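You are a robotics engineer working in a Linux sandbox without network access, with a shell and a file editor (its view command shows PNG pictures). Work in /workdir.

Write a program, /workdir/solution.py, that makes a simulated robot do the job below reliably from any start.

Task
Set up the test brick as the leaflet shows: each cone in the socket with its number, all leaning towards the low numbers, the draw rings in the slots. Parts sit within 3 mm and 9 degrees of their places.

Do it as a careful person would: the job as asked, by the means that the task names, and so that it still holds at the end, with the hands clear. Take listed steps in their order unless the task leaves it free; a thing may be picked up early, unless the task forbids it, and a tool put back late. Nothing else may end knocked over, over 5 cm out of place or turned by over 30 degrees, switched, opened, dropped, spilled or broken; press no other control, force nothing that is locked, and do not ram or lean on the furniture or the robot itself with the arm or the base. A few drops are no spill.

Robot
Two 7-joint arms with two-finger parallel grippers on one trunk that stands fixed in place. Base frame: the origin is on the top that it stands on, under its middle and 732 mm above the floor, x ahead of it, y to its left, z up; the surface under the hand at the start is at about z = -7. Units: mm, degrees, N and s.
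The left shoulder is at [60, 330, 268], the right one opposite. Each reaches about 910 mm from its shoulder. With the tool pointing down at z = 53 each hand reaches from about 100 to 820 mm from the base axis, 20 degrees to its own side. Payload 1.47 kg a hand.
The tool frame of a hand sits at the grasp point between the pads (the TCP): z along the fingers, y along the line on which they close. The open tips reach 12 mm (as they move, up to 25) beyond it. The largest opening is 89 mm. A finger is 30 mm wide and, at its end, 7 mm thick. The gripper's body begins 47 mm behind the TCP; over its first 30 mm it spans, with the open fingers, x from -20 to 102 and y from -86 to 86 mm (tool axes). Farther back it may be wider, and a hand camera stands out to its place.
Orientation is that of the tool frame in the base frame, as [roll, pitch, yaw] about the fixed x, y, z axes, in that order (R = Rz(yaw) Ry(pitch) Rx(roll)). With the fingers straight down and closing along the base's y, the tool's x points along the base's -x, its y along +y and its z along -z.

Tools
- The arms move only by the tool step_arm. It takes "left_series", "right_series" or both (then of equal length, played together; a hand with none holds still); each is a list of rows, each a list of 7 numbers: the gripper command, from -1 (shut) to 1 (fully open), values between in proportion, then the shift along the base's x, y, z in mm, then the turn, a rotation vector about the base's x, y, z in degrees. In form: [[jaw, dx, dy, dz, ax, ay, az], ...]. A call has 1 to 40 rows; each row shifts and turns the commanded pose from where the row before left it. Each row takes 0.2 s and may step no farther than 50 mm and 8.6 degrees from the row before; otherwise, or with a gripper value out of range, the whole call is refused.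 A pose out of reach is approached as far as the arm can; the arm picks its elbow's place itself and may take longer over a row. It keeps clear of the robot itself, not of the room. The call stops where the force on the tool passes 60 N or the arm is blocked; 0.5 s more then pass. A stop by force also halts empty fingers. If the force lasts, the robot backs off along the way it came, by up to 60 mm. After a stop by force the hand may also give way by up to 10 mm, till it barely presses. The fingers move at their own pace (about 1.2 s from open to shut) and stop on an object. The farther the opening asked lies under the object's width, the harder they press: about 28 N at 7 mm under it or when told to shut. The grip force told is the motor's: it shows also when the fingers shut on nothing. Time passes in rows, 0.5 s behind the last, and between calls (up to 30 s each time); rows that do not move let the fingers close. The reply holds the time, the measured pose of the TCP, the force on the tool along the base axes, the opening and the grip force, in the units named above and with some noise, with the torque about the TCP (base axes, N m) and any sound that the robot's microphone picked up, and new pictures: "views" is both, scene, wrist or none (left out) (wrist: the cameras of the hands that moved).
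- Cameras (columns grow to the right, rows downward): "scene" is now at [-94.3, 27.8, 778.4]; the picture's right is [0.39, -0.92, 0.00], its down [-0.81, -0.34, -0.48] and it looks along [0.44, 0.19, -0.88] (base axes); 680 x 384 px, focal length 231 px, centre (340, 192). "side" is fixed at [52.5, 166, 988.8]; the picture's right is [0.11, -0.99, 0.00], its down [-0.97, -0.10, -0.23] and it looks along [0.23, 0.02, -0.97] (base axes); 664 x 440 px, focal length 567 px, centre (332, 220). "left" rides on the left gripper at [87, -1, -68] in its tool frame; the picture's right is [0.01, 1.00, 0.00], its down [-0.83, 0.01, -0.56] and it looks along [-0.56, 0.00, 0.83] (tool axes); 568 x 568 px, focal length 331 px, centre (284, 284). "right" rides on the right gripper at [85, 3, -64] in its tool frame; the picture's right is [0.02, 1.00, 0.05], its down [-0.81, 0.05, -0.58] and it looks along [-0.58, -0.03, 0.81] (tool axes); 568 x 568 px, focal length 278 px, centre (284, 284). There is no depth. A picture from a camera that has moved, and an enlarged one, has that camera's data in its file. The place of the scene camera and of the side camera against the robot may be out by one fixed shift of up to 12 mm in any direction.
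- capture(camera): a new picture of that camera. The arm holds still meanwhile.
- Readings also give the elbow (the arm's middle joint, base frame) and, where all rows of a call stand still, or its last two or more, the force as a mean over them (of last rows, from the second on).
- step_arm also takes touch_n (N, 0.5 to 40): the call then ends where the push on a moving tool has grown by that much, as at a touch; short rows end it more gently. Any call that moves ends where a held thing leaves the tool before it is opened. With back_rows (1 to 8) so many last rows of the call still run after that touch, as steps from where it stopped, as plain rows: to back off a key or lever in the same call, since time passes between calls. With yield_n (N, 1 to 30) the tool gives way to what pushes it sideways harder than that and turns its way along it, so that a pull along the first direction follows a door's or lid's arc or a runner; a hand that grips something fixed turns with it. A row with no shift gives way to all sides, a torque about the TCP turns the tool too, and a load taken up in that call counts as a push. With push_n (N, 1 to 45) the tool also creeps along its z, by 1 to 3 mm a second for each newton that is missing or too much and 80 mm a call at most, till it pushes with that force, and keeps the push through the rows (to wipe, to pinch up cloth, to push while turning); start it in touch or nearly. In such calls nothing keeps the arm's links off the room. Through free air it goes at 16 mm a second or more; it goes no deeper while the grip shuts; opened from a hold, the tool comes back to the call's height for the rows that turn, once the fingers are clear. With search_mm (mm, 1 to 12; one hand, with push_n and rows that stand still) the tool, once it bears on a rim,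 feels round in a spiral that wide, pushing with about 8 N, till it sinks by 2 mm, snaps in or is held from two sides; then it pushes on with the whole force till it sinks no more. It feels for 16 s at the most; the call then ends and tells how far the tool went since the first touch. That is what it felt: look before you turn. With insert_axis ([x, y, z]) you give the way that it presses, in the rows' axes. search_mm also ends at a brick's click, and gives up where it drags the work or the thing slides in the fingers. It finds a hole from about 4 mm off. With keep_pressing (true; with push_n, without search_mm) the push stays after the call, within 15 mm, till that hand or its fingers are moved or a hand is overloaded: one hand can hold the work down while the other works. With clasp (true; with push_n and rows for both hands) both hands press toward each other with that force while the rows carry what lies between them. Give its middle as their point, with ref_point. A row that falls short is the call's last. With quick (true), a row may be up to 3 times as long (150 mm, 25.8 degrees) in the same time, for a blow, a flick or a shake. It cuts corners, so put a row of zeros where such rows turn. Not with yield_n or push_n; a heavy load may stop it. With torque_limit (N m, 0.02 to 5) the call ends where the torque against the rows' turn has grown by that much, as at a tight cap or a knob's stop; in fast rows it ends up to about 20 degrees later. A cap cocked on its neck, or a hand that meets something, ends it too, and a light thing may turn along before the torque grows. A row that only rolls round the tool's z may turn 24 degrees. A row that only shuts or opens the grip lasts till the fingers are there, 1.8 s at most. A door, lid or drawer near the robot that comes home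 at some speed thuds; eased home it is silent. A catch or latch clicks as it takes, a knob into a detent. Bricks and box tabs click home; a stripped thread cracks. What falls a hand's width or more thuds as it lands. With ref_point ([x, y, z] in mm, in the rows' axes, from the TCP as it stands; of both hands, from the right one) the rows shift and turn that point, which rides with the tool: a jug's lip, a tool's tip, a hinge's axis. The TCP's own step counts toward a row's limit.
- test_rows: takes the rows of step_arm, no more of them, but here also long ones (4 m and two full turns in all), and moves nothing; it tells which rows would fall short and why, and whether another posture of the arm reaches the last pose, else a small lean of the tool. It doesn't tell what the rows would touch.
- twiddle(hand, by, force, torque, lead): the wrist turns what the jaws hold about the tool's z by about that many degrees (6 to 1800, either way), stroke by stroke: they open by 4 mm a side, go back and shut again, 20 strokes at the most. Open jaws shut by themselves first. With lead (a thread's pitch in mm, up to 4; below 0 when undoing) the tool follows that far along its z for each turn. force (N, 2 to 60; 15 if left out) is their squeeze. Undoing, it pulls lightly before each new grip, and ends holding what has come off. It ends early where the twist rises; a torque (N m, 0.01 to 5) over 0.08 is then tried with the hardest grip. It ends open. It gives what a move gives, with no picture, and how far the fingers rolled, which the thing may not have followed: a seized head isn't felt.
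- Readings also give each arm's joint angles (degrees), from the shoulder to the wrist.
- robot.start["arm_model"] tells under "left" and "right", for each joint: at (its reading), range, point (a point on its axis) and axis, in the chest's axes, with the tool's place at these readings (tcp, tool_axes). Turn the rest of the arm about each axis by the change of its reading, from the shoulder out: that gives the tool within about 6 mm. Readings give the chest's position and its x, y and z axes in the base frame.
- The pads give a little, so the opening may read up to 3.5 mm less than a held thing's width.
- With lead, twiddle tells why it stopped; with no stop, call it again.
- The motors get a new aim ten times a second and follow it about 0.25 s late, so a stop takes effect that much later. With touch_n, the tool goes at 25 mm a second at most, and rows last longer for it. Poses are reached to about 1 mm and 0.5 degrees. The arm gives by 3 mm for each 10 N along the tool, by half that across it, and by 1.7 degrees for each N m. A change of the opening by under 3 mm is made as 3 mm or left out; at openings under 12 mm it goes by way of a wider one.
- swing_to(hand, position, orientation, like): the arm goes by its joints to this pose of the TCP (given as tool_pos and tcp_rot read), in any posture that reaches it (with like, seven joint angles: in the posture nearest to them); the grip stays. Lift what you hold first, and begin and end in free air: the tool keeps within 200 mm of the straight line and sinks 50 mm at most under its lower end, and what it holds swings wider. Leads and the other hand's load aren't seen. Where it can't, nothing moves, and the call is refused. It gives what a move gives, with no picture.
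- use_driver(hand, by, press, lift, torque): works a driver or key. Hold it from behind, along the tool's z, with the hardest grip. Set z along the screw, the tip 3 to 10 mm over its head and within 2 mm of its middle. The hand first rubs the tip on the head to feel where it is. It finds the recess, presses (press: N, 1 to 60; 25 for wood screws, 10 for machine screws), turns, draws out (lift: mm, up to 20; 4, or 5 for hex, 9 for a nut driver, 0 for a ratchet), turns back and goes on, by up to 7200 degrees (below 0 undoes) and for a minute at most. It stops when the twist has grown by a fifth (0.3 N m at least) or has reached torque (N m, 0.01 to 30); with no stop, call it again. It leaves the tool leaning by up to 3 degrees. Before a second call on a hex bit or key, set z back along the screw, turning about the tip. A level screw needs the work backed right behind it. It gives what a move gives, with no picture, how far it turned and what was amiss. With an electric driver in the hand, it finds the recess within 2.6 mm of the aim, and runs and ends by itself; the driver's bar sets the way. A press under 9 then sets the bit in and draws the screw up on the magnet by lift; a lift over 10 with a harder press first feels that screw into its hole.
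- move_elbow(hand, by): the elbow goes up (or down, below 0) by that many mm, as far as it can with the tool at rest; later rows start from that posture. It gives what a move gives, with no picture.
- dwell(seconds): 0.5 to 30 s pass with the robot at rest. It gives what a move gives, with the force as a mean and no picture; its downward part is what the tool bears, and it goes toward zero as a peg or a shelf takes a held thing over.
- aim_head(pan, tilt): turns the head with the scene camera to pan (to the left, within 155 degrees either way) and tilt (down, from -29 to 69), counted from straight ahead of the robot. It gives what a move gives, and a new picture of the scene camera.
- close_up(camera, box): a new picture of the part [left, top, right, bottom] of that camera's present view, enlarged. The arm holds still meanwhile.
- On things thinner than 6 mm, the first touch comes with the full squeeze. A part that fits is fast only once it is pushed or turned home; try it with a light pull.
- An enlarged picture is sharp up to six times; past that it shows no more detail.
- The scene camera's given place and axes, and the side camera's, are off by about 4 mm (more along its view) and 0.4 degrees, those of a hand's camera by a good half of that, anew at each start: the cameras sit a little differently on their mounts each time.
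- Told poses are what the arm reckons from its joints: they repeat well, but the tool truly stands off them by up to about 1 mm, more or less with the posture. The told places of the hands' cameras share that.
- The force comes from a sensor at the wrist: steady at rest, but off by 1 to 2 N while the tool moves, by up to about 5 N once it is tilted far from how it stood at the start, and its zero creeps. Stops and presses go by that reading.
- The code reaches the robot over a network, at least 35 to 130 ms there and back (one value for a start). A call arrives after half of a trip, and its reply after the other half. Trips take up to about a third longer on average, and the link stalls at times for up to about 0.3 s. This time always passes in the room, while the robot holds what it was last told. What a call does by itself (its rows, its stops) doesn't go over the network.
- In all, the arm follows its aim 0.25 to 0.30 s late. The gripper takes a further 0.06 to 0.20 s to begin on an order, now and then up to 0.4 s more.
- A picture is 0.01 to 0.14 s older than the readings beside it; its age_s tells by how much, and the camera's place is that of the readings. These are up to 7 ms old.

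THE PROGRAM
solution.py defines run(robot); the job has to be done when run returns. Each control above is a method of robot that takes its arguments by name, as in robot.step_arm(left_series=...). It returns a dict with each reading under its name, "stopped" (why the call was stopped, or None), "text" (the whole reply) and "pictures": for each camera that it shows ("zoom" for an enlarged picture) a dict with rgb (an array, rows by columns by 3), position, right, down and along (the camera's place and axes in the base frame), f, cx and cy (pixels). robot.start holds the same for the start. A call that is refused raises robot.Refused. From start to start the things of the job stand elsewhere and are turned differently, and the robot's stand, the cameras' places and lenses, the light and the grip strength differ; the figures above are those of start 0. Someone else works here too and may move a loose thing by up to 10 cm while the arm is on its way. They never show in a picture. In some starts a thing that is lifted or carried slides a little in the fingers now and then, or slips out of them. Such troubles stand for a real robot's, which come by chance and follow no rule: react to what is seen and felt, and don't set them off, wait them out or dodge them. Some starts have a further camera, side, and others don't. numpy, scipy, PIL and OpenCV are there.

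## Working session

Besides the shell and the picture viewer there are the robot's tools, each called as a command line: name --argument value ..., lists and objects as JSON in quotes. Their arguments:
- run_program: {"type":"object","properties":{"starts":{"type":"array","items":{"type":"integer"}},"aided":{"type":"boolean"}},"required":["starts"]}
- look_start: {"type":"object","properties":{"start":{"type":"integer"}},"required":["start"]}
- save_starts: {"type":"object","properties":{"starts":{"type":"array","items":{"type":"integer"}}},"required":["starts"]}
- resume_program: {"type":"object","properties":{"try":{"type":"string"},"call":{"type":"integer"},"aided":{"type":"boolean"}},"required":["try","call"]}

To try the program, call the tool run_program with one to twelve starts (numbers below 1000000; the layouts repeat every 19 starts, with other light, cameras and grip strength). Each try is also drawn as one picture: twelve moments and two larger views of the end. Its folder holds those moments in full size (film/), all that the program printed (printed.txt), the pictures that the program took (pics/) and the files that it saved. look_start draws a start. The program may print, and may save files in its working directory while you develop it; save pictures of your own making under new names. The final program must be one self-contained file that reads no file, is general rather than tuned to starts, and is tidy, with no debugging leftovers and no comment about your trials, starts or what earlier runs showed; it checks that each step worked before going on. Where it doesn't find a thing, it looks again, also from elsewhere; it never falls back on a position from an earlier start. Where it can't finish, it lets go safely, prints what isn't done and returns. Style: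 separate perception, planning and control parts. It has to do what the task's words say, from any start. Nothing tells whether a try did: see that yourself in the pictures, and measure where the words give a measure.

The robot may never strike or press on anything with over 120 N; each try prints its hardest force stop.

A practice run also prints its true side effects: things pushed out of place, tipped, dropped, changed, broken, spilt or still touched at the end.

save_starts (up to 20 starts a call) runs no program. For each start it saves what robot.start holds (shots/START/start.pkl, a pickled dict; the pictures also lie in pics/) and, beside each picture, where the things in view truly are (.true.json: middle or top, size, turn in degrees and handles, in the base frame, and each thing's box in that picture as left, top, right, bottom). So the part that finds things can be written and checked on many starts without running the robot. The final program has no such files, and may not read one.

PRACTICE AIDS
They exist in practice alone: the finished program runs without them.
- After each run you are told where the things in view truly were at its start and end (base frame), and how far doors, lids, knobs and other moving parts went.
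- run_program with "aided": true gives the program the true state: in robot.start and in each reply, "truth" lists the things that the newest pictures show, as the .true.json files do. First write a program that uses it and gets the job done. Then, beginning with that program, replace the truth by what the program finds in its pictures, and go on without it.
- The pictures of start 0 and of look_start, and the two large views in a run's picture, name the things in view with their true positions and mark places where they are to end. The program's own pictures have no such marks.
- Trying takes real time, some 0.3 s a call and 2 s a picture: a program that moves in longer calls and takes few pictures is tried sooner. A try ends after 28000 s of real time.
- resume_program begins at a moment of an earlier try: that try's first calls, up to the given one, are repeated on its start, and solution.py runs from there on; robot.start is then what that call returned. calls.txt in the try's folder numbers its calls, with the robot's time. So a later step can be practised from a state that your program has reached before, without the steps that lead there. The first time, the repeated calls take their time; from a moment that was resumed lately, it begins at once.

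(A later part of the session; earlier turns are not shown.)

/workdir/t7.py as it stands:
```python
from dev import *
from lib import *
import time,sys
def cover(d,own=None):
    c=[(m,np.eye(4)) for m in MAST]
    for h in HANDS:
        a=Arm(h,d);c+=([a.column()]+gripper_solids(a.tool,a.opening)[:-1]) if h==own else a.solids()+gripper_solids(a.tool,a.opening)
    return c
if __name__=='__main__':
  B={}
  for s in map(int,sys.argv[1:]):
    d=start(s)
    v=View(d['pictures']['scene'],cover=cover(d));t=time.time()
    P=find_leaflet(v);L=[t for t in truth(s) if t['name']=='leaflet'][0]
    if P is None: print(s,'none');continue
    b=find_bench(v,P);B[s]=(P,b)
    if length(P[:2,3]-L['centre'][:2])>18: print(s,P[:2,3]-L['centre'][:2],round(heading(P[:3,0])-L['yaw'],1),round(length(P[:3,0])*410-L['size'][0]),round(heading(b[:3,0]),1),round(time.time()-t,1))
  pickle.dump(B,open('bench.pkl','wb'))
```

```bash
cd /workdir && cat src/g_control.py && sed -n 1,230p src/h_job.py
```

```text
# ======================================================================================
# Control
# ======================================================================================

class Setback(Exception):
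    """A step did not work out."""


class Slip(Exception):
    """A part fell out of the fingers."""


class Body:
    """Moves the arms and takes pictures; keeps the arms' state up to date."""

    def __init__(self, robot):
        self.robot = robot
        self.arms = [Arm(name, robot.start) for name in HANDS]
        self.jaw = {arm: 1.0 for arm in self.arms}
        self.pictures = dict(robot.start["pictures"])

    def other(self, arm):
        return self.arms[arm is self.arms[0]]

    def call(self, control, **arguments):
        try:
            reply = getattr(self.robot, control)(**arguments)
        except self.robot.Refused as refusal:
            raise Setback(f"{control} was refused: {refusal}") from None
        for arm in self.arms:
            if arm.name + "_tool_pos" in reply:
                arm.read(reply)
        self.pictures.update(reply.get("pictures") or {})
        for arm in self.arms:
            if arm.part is not None and arm.opening < 2.5:
                part, arm.part = arm.part, None
                part.last_seen = apply(arm.tool @ arm.hold, part.shape.middle) * [1, 1, 0]
                raise Slip(f"{part.name} slipped out of the fingers")
        return reply

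    def rows(self, arm, path, step, spin):
        rows = []
        for start, end in zip([arm.tool, *path], path):
            distance, angle = gap(start, end)
            count = int(max(distance / step, angle / spin)) + 1
            change = np.concatenate(difference(start, end)) / count
            rows += [[self.jaw[arm], *change.tolist()]] * count
        return rows

    def reaches(self, arm, path):
        """Whether the robot itself expects to follow this path."""
        stride = len(path) // 38 + 1
        rows = self.rows(arm, path[::-stride][::-1], 1000, 180)
        reply = self.call("test_rows", **{arm.name + "_series": rows})
        return not any("fall short" in key for key in reply)

    def follow(self, arm, path, step=48.0, **options):
        """Moves the tool through the poses. Returns why it was stopped, or None."""
        rows = self.rows(arm, path, step, 8.4)
        for first in range(0, len(rows), 40):
            series = {arm.name + "_series": rows[first:first + 40]}
            stopped = self.call("step_arm", **series, **options)["stopped"]
            if stopped:
                return stopped
        return None

    def move(self, arm, path, **options):
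        stopped = self.follow(arm, path, **options)
        if stopped:
            raise Setback(stopped)

    def settle(self, arm, tool, within=0.3):
        """Brings the measured pose on to the wanted one."""
        for _ in range(4):
            distance, angle = gap(arm.tool, tool)
            if distance < within and angle < 1.5 * within:
                return
            self.move(arm, [tool], step=15)

    def grip(self, arm, opening):
        self.jaw[arm] = float(np.clip(2 * opening / FULL_OPENING - 1, -1, 1))
        self.follow(arm, [arm.tool])

    def cover(self, camera):
        """The robot's own solids, which may hide things from that camera."""
        solids = [(solid, np.eye(4)) for solid in MAST]
        for arm in self.arms:
            hand = gripper_solids(arm.tool, arm.opening)
            solids += hand[:-1] + [arm.column()] if arm.name == camera else hand + arm.solids()
        return solids

    def view(self, camera, picture):
        """A picture just taken, with the camera's place corrected as far as that is known."""
        offset = np.zeros(3)
        for arm in self.arms:
            if arm.name == camera and arm.correction is not None:
                offset = arm.tool[:3, :3] @ arm.correction
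        return View(picture, offset, self.cover(camera))

    def look(self, camera):
        return self.view(camera, self.call("capture", camera=camera)["pictures"][camera])

    def zoom(self, camera, points, margin):
        """An enlarged view of the points, with a margin in mm."""
        lens = View(self.pictures[camera])
        for arm in self.arms:
            if arm.name == camera:
                lens.pose = arm.tool @ arm.camera
        pixels = np.clip(lens.project(points), 0, lens.size)
        extent = np.ptp(pixels, axis=0) + 2 * margin / lens.mm_per_pixel(np.mean(points, 0))
        half = lens.size / 2 * np.clip((extent / lens.size).max(), 1 / 6, 1)
        middle = np.clip((pixels.min(0) + pixels.max(0)) / 2, half, lens.size - half)
        box = np.round([*middle - half, *middle + half]).astype(int).tolist()
        return self.view(camera, self.call("close_up", camera=camera, box=box)["pictures"]["zoom"])


class Pilot:
    """Takes the hands from place to place, one at a time, along planned routes."""

    def __init__(self, body, world):
        self.body, self.world = body, world
        self.arms = sorted(body.arms, key=lambda arm: length(arm.shoulder - world.area()[:3, 3]))
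        self.parked = set()

    def planner(self, arm, *without):
        return Planner(self.world, arm, self.body.other(arm), without)

    def prospect(self, arm, *without):
        """A planner for the time when the other arm has made room."""
        other = self.body.other(arm)
        return Planner(self.world, arm, other, without, alone=other not in self.parked)

    def raise_elbow(self, arm, planner, hand):
        best = arm.posture(arm.tool)
        if best is None or np.abs(best - arm.joints).max() > 150:
            return
        sag = arm.forward(best)[1][3, 2] - arm.forward(arm.joints)[1][3, 2]
        swing = [arm.track(joints, arm.tool) for joints in np.linspace(arm.joints, best, 6)]
        needed = np.minimum(planner.room(hand, arm.tool, arm.joints) - 2, 25)
        if sag > 25 and all(joints is not None and np.all(planner.room(hand, arm.tool, joints) > needed)
                            for joints in swing):
            with contextlib.suppress(Setback):
                self.body.call("move_elbow", hand=arm.name, by=float(sag - 3))

    def drive(self, arm, goals, without=(), tries=64):
        planner, hand = self.planner(arm, *without), hand_bodies(arm.opening, arm.load())
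        if gap(arm.tool, planner.raised(hand, arm.tool))[0] < 15:
            self.raise_elbow(arm, planner, hand)
        for goal in goals:
            for route in itertools.islice(planner.routes(hand, goal, tries), 3):
                if self.body.reaches(arm, route.path):
                    self.body.move(arm, route.path)
                    self.body.settle(arm, goal, within=4)
                    return
        raise Setback(f"the {arm.name} arm has no clear way")

    def park(self, arm):
        if arm not in self.parked:
            places = self.planner(arm).parking_places(hand_bodies(arm.opening, arm.load()))
            with contextlib.suppress(Setback):
                self.drive(arm, itertools.islice(places, 60), tries=5)
            self.parked.add(arm)

    def employ(self, arm):
        self.park(self.body.other(arm))
        self.parked.discard(arm)

    def travel(self, arm, goal, *without):
        self.employ(arm)
        self.drive(arm, [goal], without)

    def rise(self, arm):
        """Lifts the hand straight up, clear of the kit."""
        above = self.planner(arm).raised(hand_bodies(arm.opening, arm.load()), arm.tool)
        if gap(arm.tool, above)[0] > 3:
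            self.body.move(arm, [above], step=25)

    def visit(self, target, distance, unlike=()):
        """Brings a hand camera to where it sees the target; returns that camera's name."""
        for arm in self.arms:
            hand = hand_bodies(arm.opening, arm.load())
            if next(self.prospect(arm).viewpoints(hand, target, distance, unlike), None) is None:
                continue
            self.employ(arm)
            places = self.planner(arm).viewpoints(hand, target, distance, unlike)
            with contextlib.suppress(Setback):
                self.drive(arm, itertools.islice(places, 12), tries=16)
                return arm.name
        raise Setback("no hand can get a view of the place")


# ======================================================================================
# The job
# ======================================================================================

GOOD_BLOCK, GOOD_PART = 0.58, 0.72


class Missing(Setback):
    """A thing was not found anywhere."""


class Scout:
    """Looks for the things and keeps what is known of them up to date."""

    def __init__(self, body, world, pilot):
        self.body, self.world, self.pilot = body, world, pilot
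        self.glimpses = collections.deque(maxlen=8)

    def look(self, camera):
        """A whole picture. One that shows open fingers also tells where their camera sits."""
        view = self.body.look(camera)
        for arm in self.body.arms:
            if arm.name == camera and arm.correction is None and arm.opening > FULL_OPENING - 1:
                arm.correction = calibrate(View(self.body.pictures[camera]), arm.tool)
                return self.body.view(camera, self.body.pictures[camera])
        return view

    def cameras(self):
        """Cameras that overlook the bench: first the fixed ones, then the hands' from many places."""
        yield from (camera for camera in ("scene", "side") if camera in self.body.pictures)
        for x, y in ((-270, 0), (0, -50), (270, 0), (-300, -220), (300, -220), (0, -270),
                     (-420, 180), (420, 180)):
            with contextlib.suppress(Setback):
                yield self.pilot.visit(apply(self.world.area(), [x, y, 0]), 400)
        for arm in self.body.arms:
            self.pilot.park(arm)
        yield "scene"

    def search(self, things):
        """Looks all over the bench for some blocks and parts; returns those it does not find."""
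        for camera in self.cameras():
            view = self.look(camera)
            things = [thing for thing in things if not (
                self.spot_part if isinstance(thing, Part) else self.spot_block)(thing, camera, view)]
            if not things:
                break
        return things

    def spot_block(self, shape, camera, view):
        world = self.world
        others = world.screens(shape, *(part for part in world.parts if part.pose is not None))
        for rough in find_blocks(view, shape, world.area(), world.scale, others)[:2]:
            close = self.body.zoom(camera, apply(rough.pose, shape.corners), 45)
            match = best_of(find_blocks(close, shape, world.area(), world.scale, others))
            if match.quality > GOOD_BLOCK:
                world.move_block(shape, match.pose)
                return True
        return False

    def track_block(self, shape, camera, view):
        """Whether a block shows in the view, where it was or elsewhere."""
        match = fit_block(view, shape, self.world.blocks[shape], 4, self.world.screens(shape))
        if match.quality > GOOD_BLOCK:
            self.world.move_block(shape, match.pose)
        return match.quality > GOOD_BLOCK or self.spot_block(shape, camera, view)

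    def require_block(self, shape, camera, view):
        """Makes sure of a block that should be in the view; else looks for it from elsewhere."""
        if not self.track_block(shape, camera, view):
            raise Setback("a block is gone" if self.search([shape]) else "a block was moved")

    def spot_part(self, part, camera, view):
        """Finds a loose part by its colour and shape; nearest to where it was, if that is known."""
        world = self.world
        others = world.screens(part)
        blobs = find_blobs(view, part.tint, world.area(), others)
        points = [view.on_plane(pixel, Z * (world.table + 25)) for pixel, _ in blobs[:4]]
        if part.last_seen is not None:
            points.sort(key=lambda point: length(point - part.last_seen))
        for point in points:
            close = self.body.zoom(camera, [point], 65)
            blobs = find_blobs(close, part.tint, world.area(), others)[:3]
            if not blobs:
                continue
            pixel, colour = min(blobs, key=lambda blob: length(blob[0] - close.project(point)))
            match = find_part(close, part.shape, colour, world.rests(part.shape, point), pixel, others)
            if match.quality < GOOD_PART and camera in HANDS:
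                match = self.triangulate(part, Glimpse(close, pixel, colour))
            if match.quality > GOOD_PART and not world.is_taken(part, match.pose):
                world.place(part, match.pose)
                return True
        return False

    def triangulate(self, part, glimpse):
        """Tries a part that leans on something, if it was glimpsed from another side before."""
        world = self.world
        pairs = [(earlier, glimpse) for other, earlier in self.glimpses if other is part]
        self.glimpses.append((part, glimpse))
        return best_of(find_tumbled(pair, part.shape, world.scale, world.table, world.solids(part))
                       for pair in pairs)

    def recognise(self, part, view, spread):
        """Whether a part is about where it is thought to be; if so, its pose is refined."""
        match = fit_part(view, part.shape, part.pose, spread, self.world.screens(part))
        if match.quality > GOOD_PART:
            self.world.place(part, match.pose)
        return match.quality > GOOD_PART

    def align(self, shape, view):
        """Whether a block is just where it is thought to be; if so, its pose is refined."""
        world = self.world
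        match = fit_block(view, shape, world.blocks[shape], 2, world.screens(shape), height_doubt=1.0)
        if match.quality > GOOD_BLOCK:
            world.move_block(shape, match.pose)
        return match.quality > GOOD_BLOCK

    def examine(self, part, camera):
        """Measures a part against its block in one picture; tells whether both were found."""
        view = self.body.zoom(camera, apply(part.pose, part.shape.corners), 35)
        return self.align(part.carrier, view) and any(
            self.recognise(part, view, spread) for spread in (SEATED, LOOSE))

    def locate(self, part):
        """Takes a close look at a part, wherever it has got to."""
        world = self.world
        self.glimpses.clear()
        for _ in range(3):
            eyes = []
            while part.last_seen is not None and len(eyes) < 3:
                camera = self.pilot.visit(part.last_seen, 270 + 50 * len(eyes), eyes)
                view = self.look(camera)
                eyes.append(view.eye)
                for shape, pose in list(world.blocks.items()):
                    if shape is part.carrier:
                        self.require_block(shape, camera, view)
                    elif view.shows(pose[:3, 3]):
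                        self.track_block(shape, camera, view)
                if part.carrier and self.examine(part, camera) or self.spot_part(part, camera, view):
                    return
            world.place(part, None)
            if self.search([part]):
                break
        raise Missing(f"{part.name} cannot be found")

    def close_view(self, shape, eyes):
        """An enlarged view of a block, from a side not looked from yet."""
        for _ in range(3):
            with contextlib.suppress(Setback):
                camera = self.pilot.visit(self.world.blocks[shape][:3, 3], 270, eyes)
                self.require_block(shape, camera, self.look(camera))
                corners = apply(self.world.blocks[shape], shape.corners)
                return self.body.zoom(camera, np.vstack([corners, corners + 50 * Z]), 5)
        raise Setback("a block cannot be seen from close by")

    def measure_kit(self):
        """Takes the bench's height and the kit's size from views of the brick."""
        world, views = self.world, []
        for _ in range(6):
            view = self.close_view(BRICK, [view.eye for view, _ in views])
            views = [(earlier, pose) for earlier, pose in views if is_near(pose, world.blocks[BRICK], 12, 1.5)]
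            views.append((view, world.blocks[BRICK]))
            if len(views) > 2:
                match = measure_block([view for view, _ in views], BRICK, world.blocks[BRICK],
                                      world.solids(BRICK))
                if match.quality > GOOD_BLOCK:
                    return world.gauge(match.pose)
                del views[0]
        raise Setback("the brick cannot be measured")

    def read_holder(self):
        """Finds how each cone stands in the holder, and tells them apart by their colours."""
        world, eyes = self.world, []
        matches, colours = [[] for _ in HOLES], [[] for _ in HOLES]
        while len(eyes) < 5 and min(consensus(found).quality for found in matches) < 1.5:
            view = self.close_view(HOLDER, eyes)
            eyes.append(view.eye)
            holder = world.blocks[HOLDER]
            for k, hole in enumerate(HOLES):
                match, colour = find_cone_in_hole(view, holder @ shift(hole - HOLE_DEPTH * Z), world.solids())
                if match.quality > GOOD_PART:
                    matches[k].append(Match(match.quality, inverse(holder) @ match.pose))
                    colours[k].append(colour)
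        filled = [k for k, found in enumerate(matches) if found]
        for k, index in zip(filled, name_cones([np.median(colours[k], 0) for k in filled])):
            world.place(world.cones[index], world.blocks[HOLDER] @ consensus(matches[k]).pose)


class Handler:
    """Picks parts up and sets them down."""

    def __init__(self, body, world, pilot, scout):
        self.body, self.world, self.pilot, self.scout = body, world, pilot, scout
        self.moved = 0

    def aim(self, arm, part, doubt):
        """Looks at a part from the hand that comes for it."""
        lean = 0 if is_resting(part.shape, part.pose) else 2
        view = self.body.zoom(arm.name, apply(part.pose, part.shape.corners), 14)
        found = self.scout.recognise(part, view, [doubt, doubt, 0.5, lean, lean, 2.5 * doubt])
        if not found and self.pilot.planner(arm).sees(arm.tool, part.pose[:3, 3]):
            raise Setback(f"{part.name} is not where it was")

    def take(self, part, transfer):
        body, arm = self.body, transfer.arm
        relative = inverse(part.pose) @ transfer.grip.tool
        arm.tried.append(transfer.grip.tool)
        self.pilot.employ(arm)
        body.grip(arm, transfer.opening)
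        self.pilot.travel(arm, hover(transfer.grip.tool, part.shape, part.pose))
        self.aim(arm, part, 3)
        tool = part.pose @ relative
        body.settle(arm, hover(tool, part.shape, part.pose), within=1)
        body.move(arm, [tool], step=5, touch_n=7)
        self.aim(arm, part, 2)
        body.settle(arm, part.pose @ relative)
        body.grip(arm, 0)
        if abs(arm.opening + 1.5 - transfer.grip.width) > 3.5:
            body.grip(arm, transfer.opening)
            raise Setback(f"the fingers did not close on {part.name}")
        arm.part, arm.hold, arm.hold_opening = part, inverse(arm.tool) @ part.pose, arm.opening
        self.world.place(part, None)
        body.move(arm, [shift(20 * Z) @ arm.tool], step=7)

    def see_hold(self, arm, view):
        """Measures how the part sits in the fingers; they close further on a cone that slides."""
        shape, guess, slide = arm.part.shape, arm.tool @ arm.hold, 4.0
        if shape is CONE:
            guess, slide = guess @ shift(Z * (arm.opening - arm.hold_opening) / CONE_TAPER), 2.5
```

```bash
cd /workdir && sed -n 230,460p src/h_job.py; cat devtail.py sub.py t12.py
```

```text
            guess, slide = guess @ shift(Z * (arm.opening - arm.hold_opening) / CONE_TAPER), 2.5
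        frame = pad_frame(apply(arm.tool, Z * tip_reach(arm.opening)), arm.tool[:3, 1])
        for spread in ([1.8, 1.2, slide, 4, 3, 2], [4, 1.2, 8, 4, 15, 5]):
            match = fit_part(view, shape, guess, spread, self.world.solids(), frame)
            if match.quality > GOOD_PART:
                guess = match.pose
                break
        arm.hold, arm.hold_opening = inverse(arm.tool) @ guess, arm.opening

    def lower(self, arm, seated, depth):
        """Feels the held part down into a seat of this depth; tells whether it went in."""
        body = self.body
        body.settle(arm, shift(Z * (depth + 5)) @ seated, within=1)
        path = [shift(Z * height) @ seated for height in (depth + 3, -7)]
        if not any(body.follow(arm, path[first:], step=2, touch_n=6) for first in (0, 1, 1)):
            raise Setback(f"there is nothing under {arm.part.name}")
        touched = (arm.tool - seated)[2, 3]
        if touched < 3.5 or depth < 1:
            return touched < 5
        body.follow(arm, [arm.tool] * 3, push_n=8, search_mm=3, insert_axis=[0, 0, -1])
        return (arm.tool - seated)[2, 3] < max(3, touched - 6)

    def put(self, arm, goal):
        """Sets the held part down at a goal in or on a block; tells whether it got there."""
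        body, world, scout, part = self.body, self.world, self.scout, arm.part
        block = world.block_under(apply(goal, part.shape.middle))
        seat = inverse(world.blocks[block]) @ goal
        depth = -apply(seat, part.shape.corners)[:, 2].min() * world.scale

        def seated():
            return world.blocks[block] @ seat @ inverse(arm.hold)

        def check_plan():
            if not is_near(planned, seated(), 20, 9):
                raise Setback(f"{part.name} has shifted in the fingers, or its place was moved")

        planned = seated()
        arm.tried.append(planned)
        self.pilot.travel(arm, self.pilot.planner(arm).raised(hand_bodies(arm.opening, arm.load()), planned))
        scout.require_block(block, arm.name, body.look(arm.name))
        self.see_hold(arm, body.zoom(arm.name, apply(arm.tool @ arm.hold, part.shape.corners), 14))
        for _ in range(3):
            check_plan()
            body.move(arm, [shift(Z * (depth + 18)) @ seated()], step=15)
            view = body.zoom(arm.name, [apply(world.blocks[block] @ seat, Z * (depth + 15))], 50)
            if not scout.align(block, view):
                raise Setback(f"the place for {part.name} is not where it was")
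            self.see_hold(arm, view)
            check_plan()
            if self.lower(arm, seated(), depth):
                break
        else:
            return False
        self.release(arm, world.blocks[block] @ seat)
        if not scout.examine(part, arm.name):
            raise Setback(f"{part.name} does not stand as it was put")
        return True

    def release(self, arm, pose):
        """Opens the fingers and draws them off a part that has come to rest at this pose."""
        part, arm.part = arm.part, None
        self.moved += 1
        self.world.place(part, pose)
        self.body.grip(arm, arm.opening + 1.5 + RELEASE)
        self.body.move(arm, [hover(arm.tool, part.shape, pose)], step=12)

    def let_go(self, arm):
        """Leaves the held part on whatever is under it."""
        height = apply(arm.tool @ arm.hold, arm.part.shape.corners)[:, 2].min() - self.world.table
        self.body.follow(arm, [shift(-Z * (height + 3)) @ arm.tool], step=5, touch_n=5)
        self.release(arm, arm.tool @ arm.hold)

    def withdraw(self):
        for arm in self.body.arms:
            for _ in range(2):
                with contextlib.suppress(Setback, Slip):
                    self.pilot.rise(arm)


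class Job:
    def __init__(self, robot):
        self.body = body = Body(robot)
        for arm in body.arms:
            arm.correction = calibrate(View(body.pictures[arm.name]), arm.tool)
        self.world = world = World(*self.get_bearings(), body.arms)
        self.pilot = Pilot(body, world)
        self.scout = Scout(body, world, self.pilot)
        self.handler = Handler(body, world, self.pilot, self.scout)
        self.pending = list(world.parts)

    def overviews(self):
        body = self.body
        yield body.view("scene", body.pictures["scene"])
        for pan, tilt in ((0, 50), (35, 50), (-35, 50)):
            yield body.view("scene", body.call("aim_head", pan=pan, tilt=tilt)["pictures"]["scene"])
        yield from (body.look(camera) for camera in ("side", *HANDS) if camera in body.pictures)

    def get_bearings(self):
        """The poses of the leaflet and of the bench."""
        for view in self.overviews():
            leaflet = find_leaflet(view)
            if leaflet is not None:
                return leaflet, find_bench(view, leaflet)
        raise Missing("the leaflet cannot be found")

    def survey(self):
        world, scout = self.world, self.scout
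        if scout.search([BRICK, HOLDER]):
            raise Missing("the brick or the cones' holder cannot be found")
        scout.measure_kit()
        scout.read_holder()
        scout.search([part for part in world.parts if part.pose is None])

    def choose(self, part, goals):
        """The best transfer of a part to one of the goals, or None."""
        options = []
        for extra, arm in zip((0, 4), self.pilot.arms):
            found = self.pilot.prospect(arm, part).transfers(part, grips_for(part.shape, part.pose), goals)
            options += [transfer._replace(cost=transfer.cost + extra) for transfer in found[:1]]
            if options and options[0].cost < 7:
                break
        return min(options, key=lambda transfer: transfer.cost, default=None)

    def difficulty(self, part):
        transfer = None if part.pose is None else self.choose(part, self.world.goals(part))
        return transfer.cost if transfer else 0.0

    def fetch(self, part):
        """Takes a part; returns the pose it is meant for: its place, or else a stage on the way."""
        transfer = self.choose(part, self.world.goals(part)) or self.choose(part, self.world.stages(part))
        if transfer is None:
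            raise Setback(f"there is no way to take {part.name}")
        self.handler.take(part, transfer)
        return transfer.goal

    def hand_with(self, part):
        return next((arm for arm in self.body.arms if arm.part is part), None)

    def advance(self, part, sure, regrip):
        """Makes one attempt to bring a part to its place, or to a stage if it needs a new grip."""
        world = self.world
        if arm := self.hand_with(part):
            planner = self.pilot.prospect(arm)
            choices = [world.goals(part), world.stages(part)][::-1 if regrip else 1]
            goal = next((pose for pose in map(planner.delivery, choices) if pose is not None), None)
            if goal is None:
                self.handler.let_go(arm)
                raise Setback(f"{part.name} cannot be set down as it is held")
        else:
            if not sure:
                self.scout.locate(part)
            if world.is_set(part):
                return
            goal = self.fetch(part)
        if not self.handler.put(self.hand_with(part), goal):
            raise Setback(f"{part.name} does not go in")

    def set_up(self, part):
        """Brings a part to its place, going on after setbacks; tells whether it got there."""
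        sure, held_for = part.carrier is HOLDER, 0
        for _ in range(8):
            try:
                self.advance(part, sure, regrip=held_for % 4 == 3)
                if self.world.is_set(part):
                    return True
                sure = part.carrier is HOLDER
            except (Setback, Slip) as setback:
                print(setback)
                if isinstance(setback, Missing):
                    break
                sure = False
            finally:
                self.handler.withdraw()
            held_for = held_for + 1 if self.hand_with(part) else 0
        self.free_hands()
        return False

    def inspect(self):
        """The parts that are not clearly seen to sit in their places."""
        view = self.scout.close_view(BRICK, [])
        self.scout.align(BRICK, view)
        return [part for part in self.world.parts if not (
            part.carrier is BRICK and self.scout.recognise(part, view, SEATED) and self.world.is_set(part))]

    def do(self):
        self.survey()
        for cone in self.world.cones:
            if self.set_up(cone):
                self.pending.remove(cone)
        for ring in sorted(self.world.rings, key=self.difficulty, reverse=True):
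            if self.set_up(ring):
                self.pending.remove(ring)
        for _ in range(3):
            moved = self.handler.moved
            self.pending = [part for part in self.inspect() if not self.set_up(part)]
            if self.handler.moved == moved:
                break

    def free_hands(self):
        for arm in self.body.arms:
            if arm.part is not None:
                with contextlib.suppress(Setback, Slip):
                    self.handler.let_go(arm)
        self.handler.withdraw()

    def finish(self):
        """Leaves the hands empty and clear of the work, and reports."""
        self.free_hands()
        for arm in self.body.arms:
            self.pilot.park(arm)
        names = ", ".join(part.name for part in self.pending)
        print(f"Not done: {names}." if names else "All cones and rings sit in the brick.")


def run(robot):
    try:
        job = Job(robot)
    except Setback as setback:
        print(f"Nothing is done: {setback}.")
        return
    try:
        job.do()
    except Setback as setback:
        print(setback)
    job.finish()

# ---------------- development only
import pickle as _pk, time as _tm, traceback as _tb, sys as _sys
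np.set_printoptions(precision=1,suppress=True,linewidth=200)
class _Rec:
    def __init__(s,robot):
        s._r=robot;s.start=robot.start;s.Refused=robot.Refused;s.log=[];s.n=0;s.truth=robot.start.get('truth');s._keep('start',{},robot.start)
    def _keep(s,name,k,r):
        r=dict(r);r['pictures']={c:{a:b for a,b in p.items() if a!='rgb'} for c,p in (r.get('pictures') or {}).items()};s.log.append((name,k,r))
    def __getattr__(s,name):
        def f(**k):
            try: r=getattr(s._r,name)(**k)
            except s.Refused as e: s.log.append((name,k,{'refused':str(e)}));_say('REFUSED',name,e);raise
            s.n+=1;s._keep(name,k,r)
            if r.get('pictures') and r.get('truth'): s.truth=r['truth']
            if r.get('stopped') and 'as was asked' not in r['stopped']: _say('STOP',r['stopped'])
            for l in r['text'].split('\n'):
                if 'sound' in l or 'short' in l or 'heard' in l: _say('  !',l[:200])
            return r
        return f
_R=None;_out=[]
def _say(*a):
    _out.append(f'[{_R.n if _R else 0}] '+' '.join(f'{x:.2f}' if isinstance(x,float) else str(x) for x in a))
    if _ECHO: _print(_out[-1])
_ECHO=False;_print=print
_P=[]
def print(*a): _say('>>',*a);_P.append(f'[{_R.n}] '+' '.join(map(str,a))[:110])
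def _vs(shape,pose):
    if pose is None: return 'None'
    c=apply(pose,shape.middle);o=f'{c} yaw {heading(pose[:3,0]):.1f} tilt {angle_between(pose[:3,2],Z):.1f}'
    T=[t for t in (_R.truth or []) if t['name']=={BRICK:'test brick',HOLDER:'cone holder',CONE:'firing cone',RING:'draw ring'}[shape]]
    if T:
        t=min(T,key=lambda t:length(c-t['centre']));e=wrap(heading(pose[:3,0])-t['yaw'])
        o+=f" ERR {c-t['centre']} {(wrap(2*e)/2 if shape is RING else e):.1f} t{t['tilt']}"
    return o
_N={BRICK:'brick',HOLDER:'holder',CONE:'cone',RING:'ring'}
def _spy(owner,name,show):
    f=owner[name] if isinstance(owner,dict) else getattr(owner,name)
    def g(*a,**k):
        r=f(*a,**k);show(_sys._getframe(1).f_code.co_name,r,*a,**k);return r
    owner.__setitem__(name,g) if isinstance(owner,dict) else setattr(owner,name,g)
_G=globals()
def _m(n): return lambda c,r,v,sh,*a,**k: c!='<genexpr>' and _say(' ',c,n,_N[sh],float(r.quality),_vs(sh,r.pose))
for _n in ('fit_block','fit_part','find_part','measure_block','find_tumbled'): _spy(_G,_n,_m(_n))
_spy(_G,'find_blocks',lambda c,r,v,sh,*a:_say('  find_blocks',_N[sh],[round(m.quality,2) for m in r],_vs(sh,best_of(r).pose)))
_spy(_G,'find_cone_in_hole',lambda c,r,*a:_say('  hole',r[0].quality,np.round(r[1]*100),_vs(CONE,r[0].pose)))
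_spy(_G,'find_blobs',lambda c,r,*a,**k:_say('  blobs',[b[0].astype(int).tolist() for b in r[:6]]))
_spy(_G,'calibrate',lambda c,r,*a:_say('calibrate',r))
_spy(World,'gauge',lambda c,r,w,b:_say('gauge',float(w.table),f'{w.scale:.4f}',[(t['size'],t['foot_top_z']) for t in _R.truth or [] if t['name']=='test brick']))
_spy(Job,'choose',lambda c,r,j,p,*a,**k:_say('CHOOSE',p.name,'- 99') if r is None else _say('CHOOSE',p.name,r.arm.name,float(r.cost),float(r.grip.cost),float(r.grip.width),r.arm.stance(r.grip.tool),r.arm.stance(r.goal@inverse(p.pose)@r.grip.tool)))
_spy(Body,'grip',lambda c,r,b,a,o:_say('  grip',float(o),float(a.opening),a.force))
_spy(Body,'settle',lambda c,r,b,a,t,within=.3:within<1 and _say('  settle',np.array(difference(t,a.tool)).ravel()))
_spy(Body,'follow',lambda c,r,b,a,p,**k:c!='move' and ('touch_n' in k or 'push_n' in k) and _say('  TOUCH',bool(r),np.array(difference(p[-1],a.tool)).ravel(),a.force,'push_n' in k and (r or [x for x in _R.log[-1][2]['text'].split('\n') if not x.startswith(('left','right','chest','head','t:'))]) or ''))
_run=run
def run(robot):
    global _R
    _R=_Rec(robot);t=_tm.process_time()
    try: _run(_R)
    except Exception: _say(_tb.format_exc());raise
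    finally:
        if not _ECHO: _pk.dump(_R.log,open('log.pkl','wb'));open('trace.txt','w').write('\n'.join(_out)+'\n');_print(*(_P if len(_P)<9 else _P[:6]+[f'({len(_P)})']+_P[-1:]),sep='\n');_print('cpu',round(_tm.process_time()-t))
def _held(c,r,j,arm,*a,**k):
    p=arm.tool@arm.hold;_say('  hold',np.array(difference(squared(_H.get(arm.part,arm.hold)),squared(arm.hold))).ravel(),float(arm.opening));_H[arm.part]=arm.hold
_H={}
_spy(Handler,'see_hold',_held)
_spy(Handler,'take',lambda c,r,j,p,t:_H.__setitem__(p,t.arm.hold))
def _seat(c,r,w,p):
    if p.carrier is BRICK: _say('  SEAT',p.name,r,np.array(min((length(apply(g,p.shape.middle)-p.middle()),gap(squared(g),squared(p.pose))[1]) for g in sorted(w.goals(p),key=lambda g:sum(gap(squared(g),squared(p.pose))))[:1])) if w.goals(p) else '')
_spy(World,'is_set',_seat)
def sub(f,a,b):
    f=[g for g in __import__('glob').glob(f'src/{f}_*.py')][0] if len(f)==1 else f
    s=open(f).read();assert s.count(a)==1,(f,s.count(a),a);open(f,'w').write(s.replace(a,b))
def cut(f,a,b,new):
    import glob
    s=open(glob.glob(f'src/{f}_*.py')[0]).read();i=s.index(a);j=s.index(b,i) if b else len(s);sub(f,s[i:j],new)
from t7 import *
B=pickle.load(open('bench.pkl','rb'))
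def tpose(t,sh,sc): 
    P=turn(Z*t['yaw'])@scaling(sc);return shift(t['centre']-apply(P,sh.middle))@P
def true_world(s):
    w=World(*B[s],[Arm(h,start(s)) for h in HANDS]);T=truth(s);b=[t for t in T if t['name']=='test brick'][0]
    w.scale=b['size'][0]/228;w.table=b['foot_top_z'][0];w.blocks[BRICK]=tpose(b,BRICK,w.scale)
    for t in T:
        if t['name']=='cone holder': w.blocks[HOLDER]=tpose(t,HOLDER,w.scale)
    for p,t in zip(w.cones,[t for t in T if t['name']=='firing cone']): w.place(p,tpose(t,CONE,w.scale))
    if HOLDER in w.blocks:
        rng=np.random.default_rng(s)
        for p,k in zip(w.cones,rng.permutation(5)): w.place(p,w.blocks[HOLDER]@upright(HOLES[k]-10*Z,rng.uniform(0,360)))
    for p,t in zip(w.rings,[t for t in T if t['name']=='draw ring']): w.place(p,tpose(t,RING,w.scale))
    return w
def put(a,T): a.tool=T;a.joints=a.posture(T)
if __name__=='__main__':
  for s in map(int,sys.argv[1:]):
    d=start(s);w=true_world(s);A=[Arm(h,d) for h in HANDS];t0=time.time()
    A.sort(key=lambda a:length((a.shoulder-w.area()[:3,3])[:2]))
    out=f'{s:2d} {A[0].name[0]} wall'+str([int(-apply(inverse(w.wall),a.shoulder)[1]) for a in A])
    for a,o in (A[::-1],A):
        P=Planner(w,a,o);h=hand_bodies(88)
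        for T in itertools.islice(P.parking_places(h),60):
            if (r:=next(P.routes(h,T,4),None)): a.tool=T;a.joints=r.joints;out+=f' park {a.stance(T)[:3]}';break
        else: out+=' NOPARK'
    for p in w.cones+sorted(w.rings,key=lambda p:0 if p.pose is None else length(p.middle())):
        if p.pose is None: out+=' ?';continue
        out+=' '
        for a,o in (A,A[::-1]):
            P=Planner(w,a,o,[p]);f=P.transfers(p,grips_for(p.shape,p.pose),w.goals(p))
            out+=(f'{f[0].cost:.1f}' if f else '-')
            if f and f[0].cost<7: break
            out+='/'
        w.place(p,f[0].goal if f else w.goals(p)[0])
    print(out,f'{time.time()-t0:.0f}s',flush=True)
```

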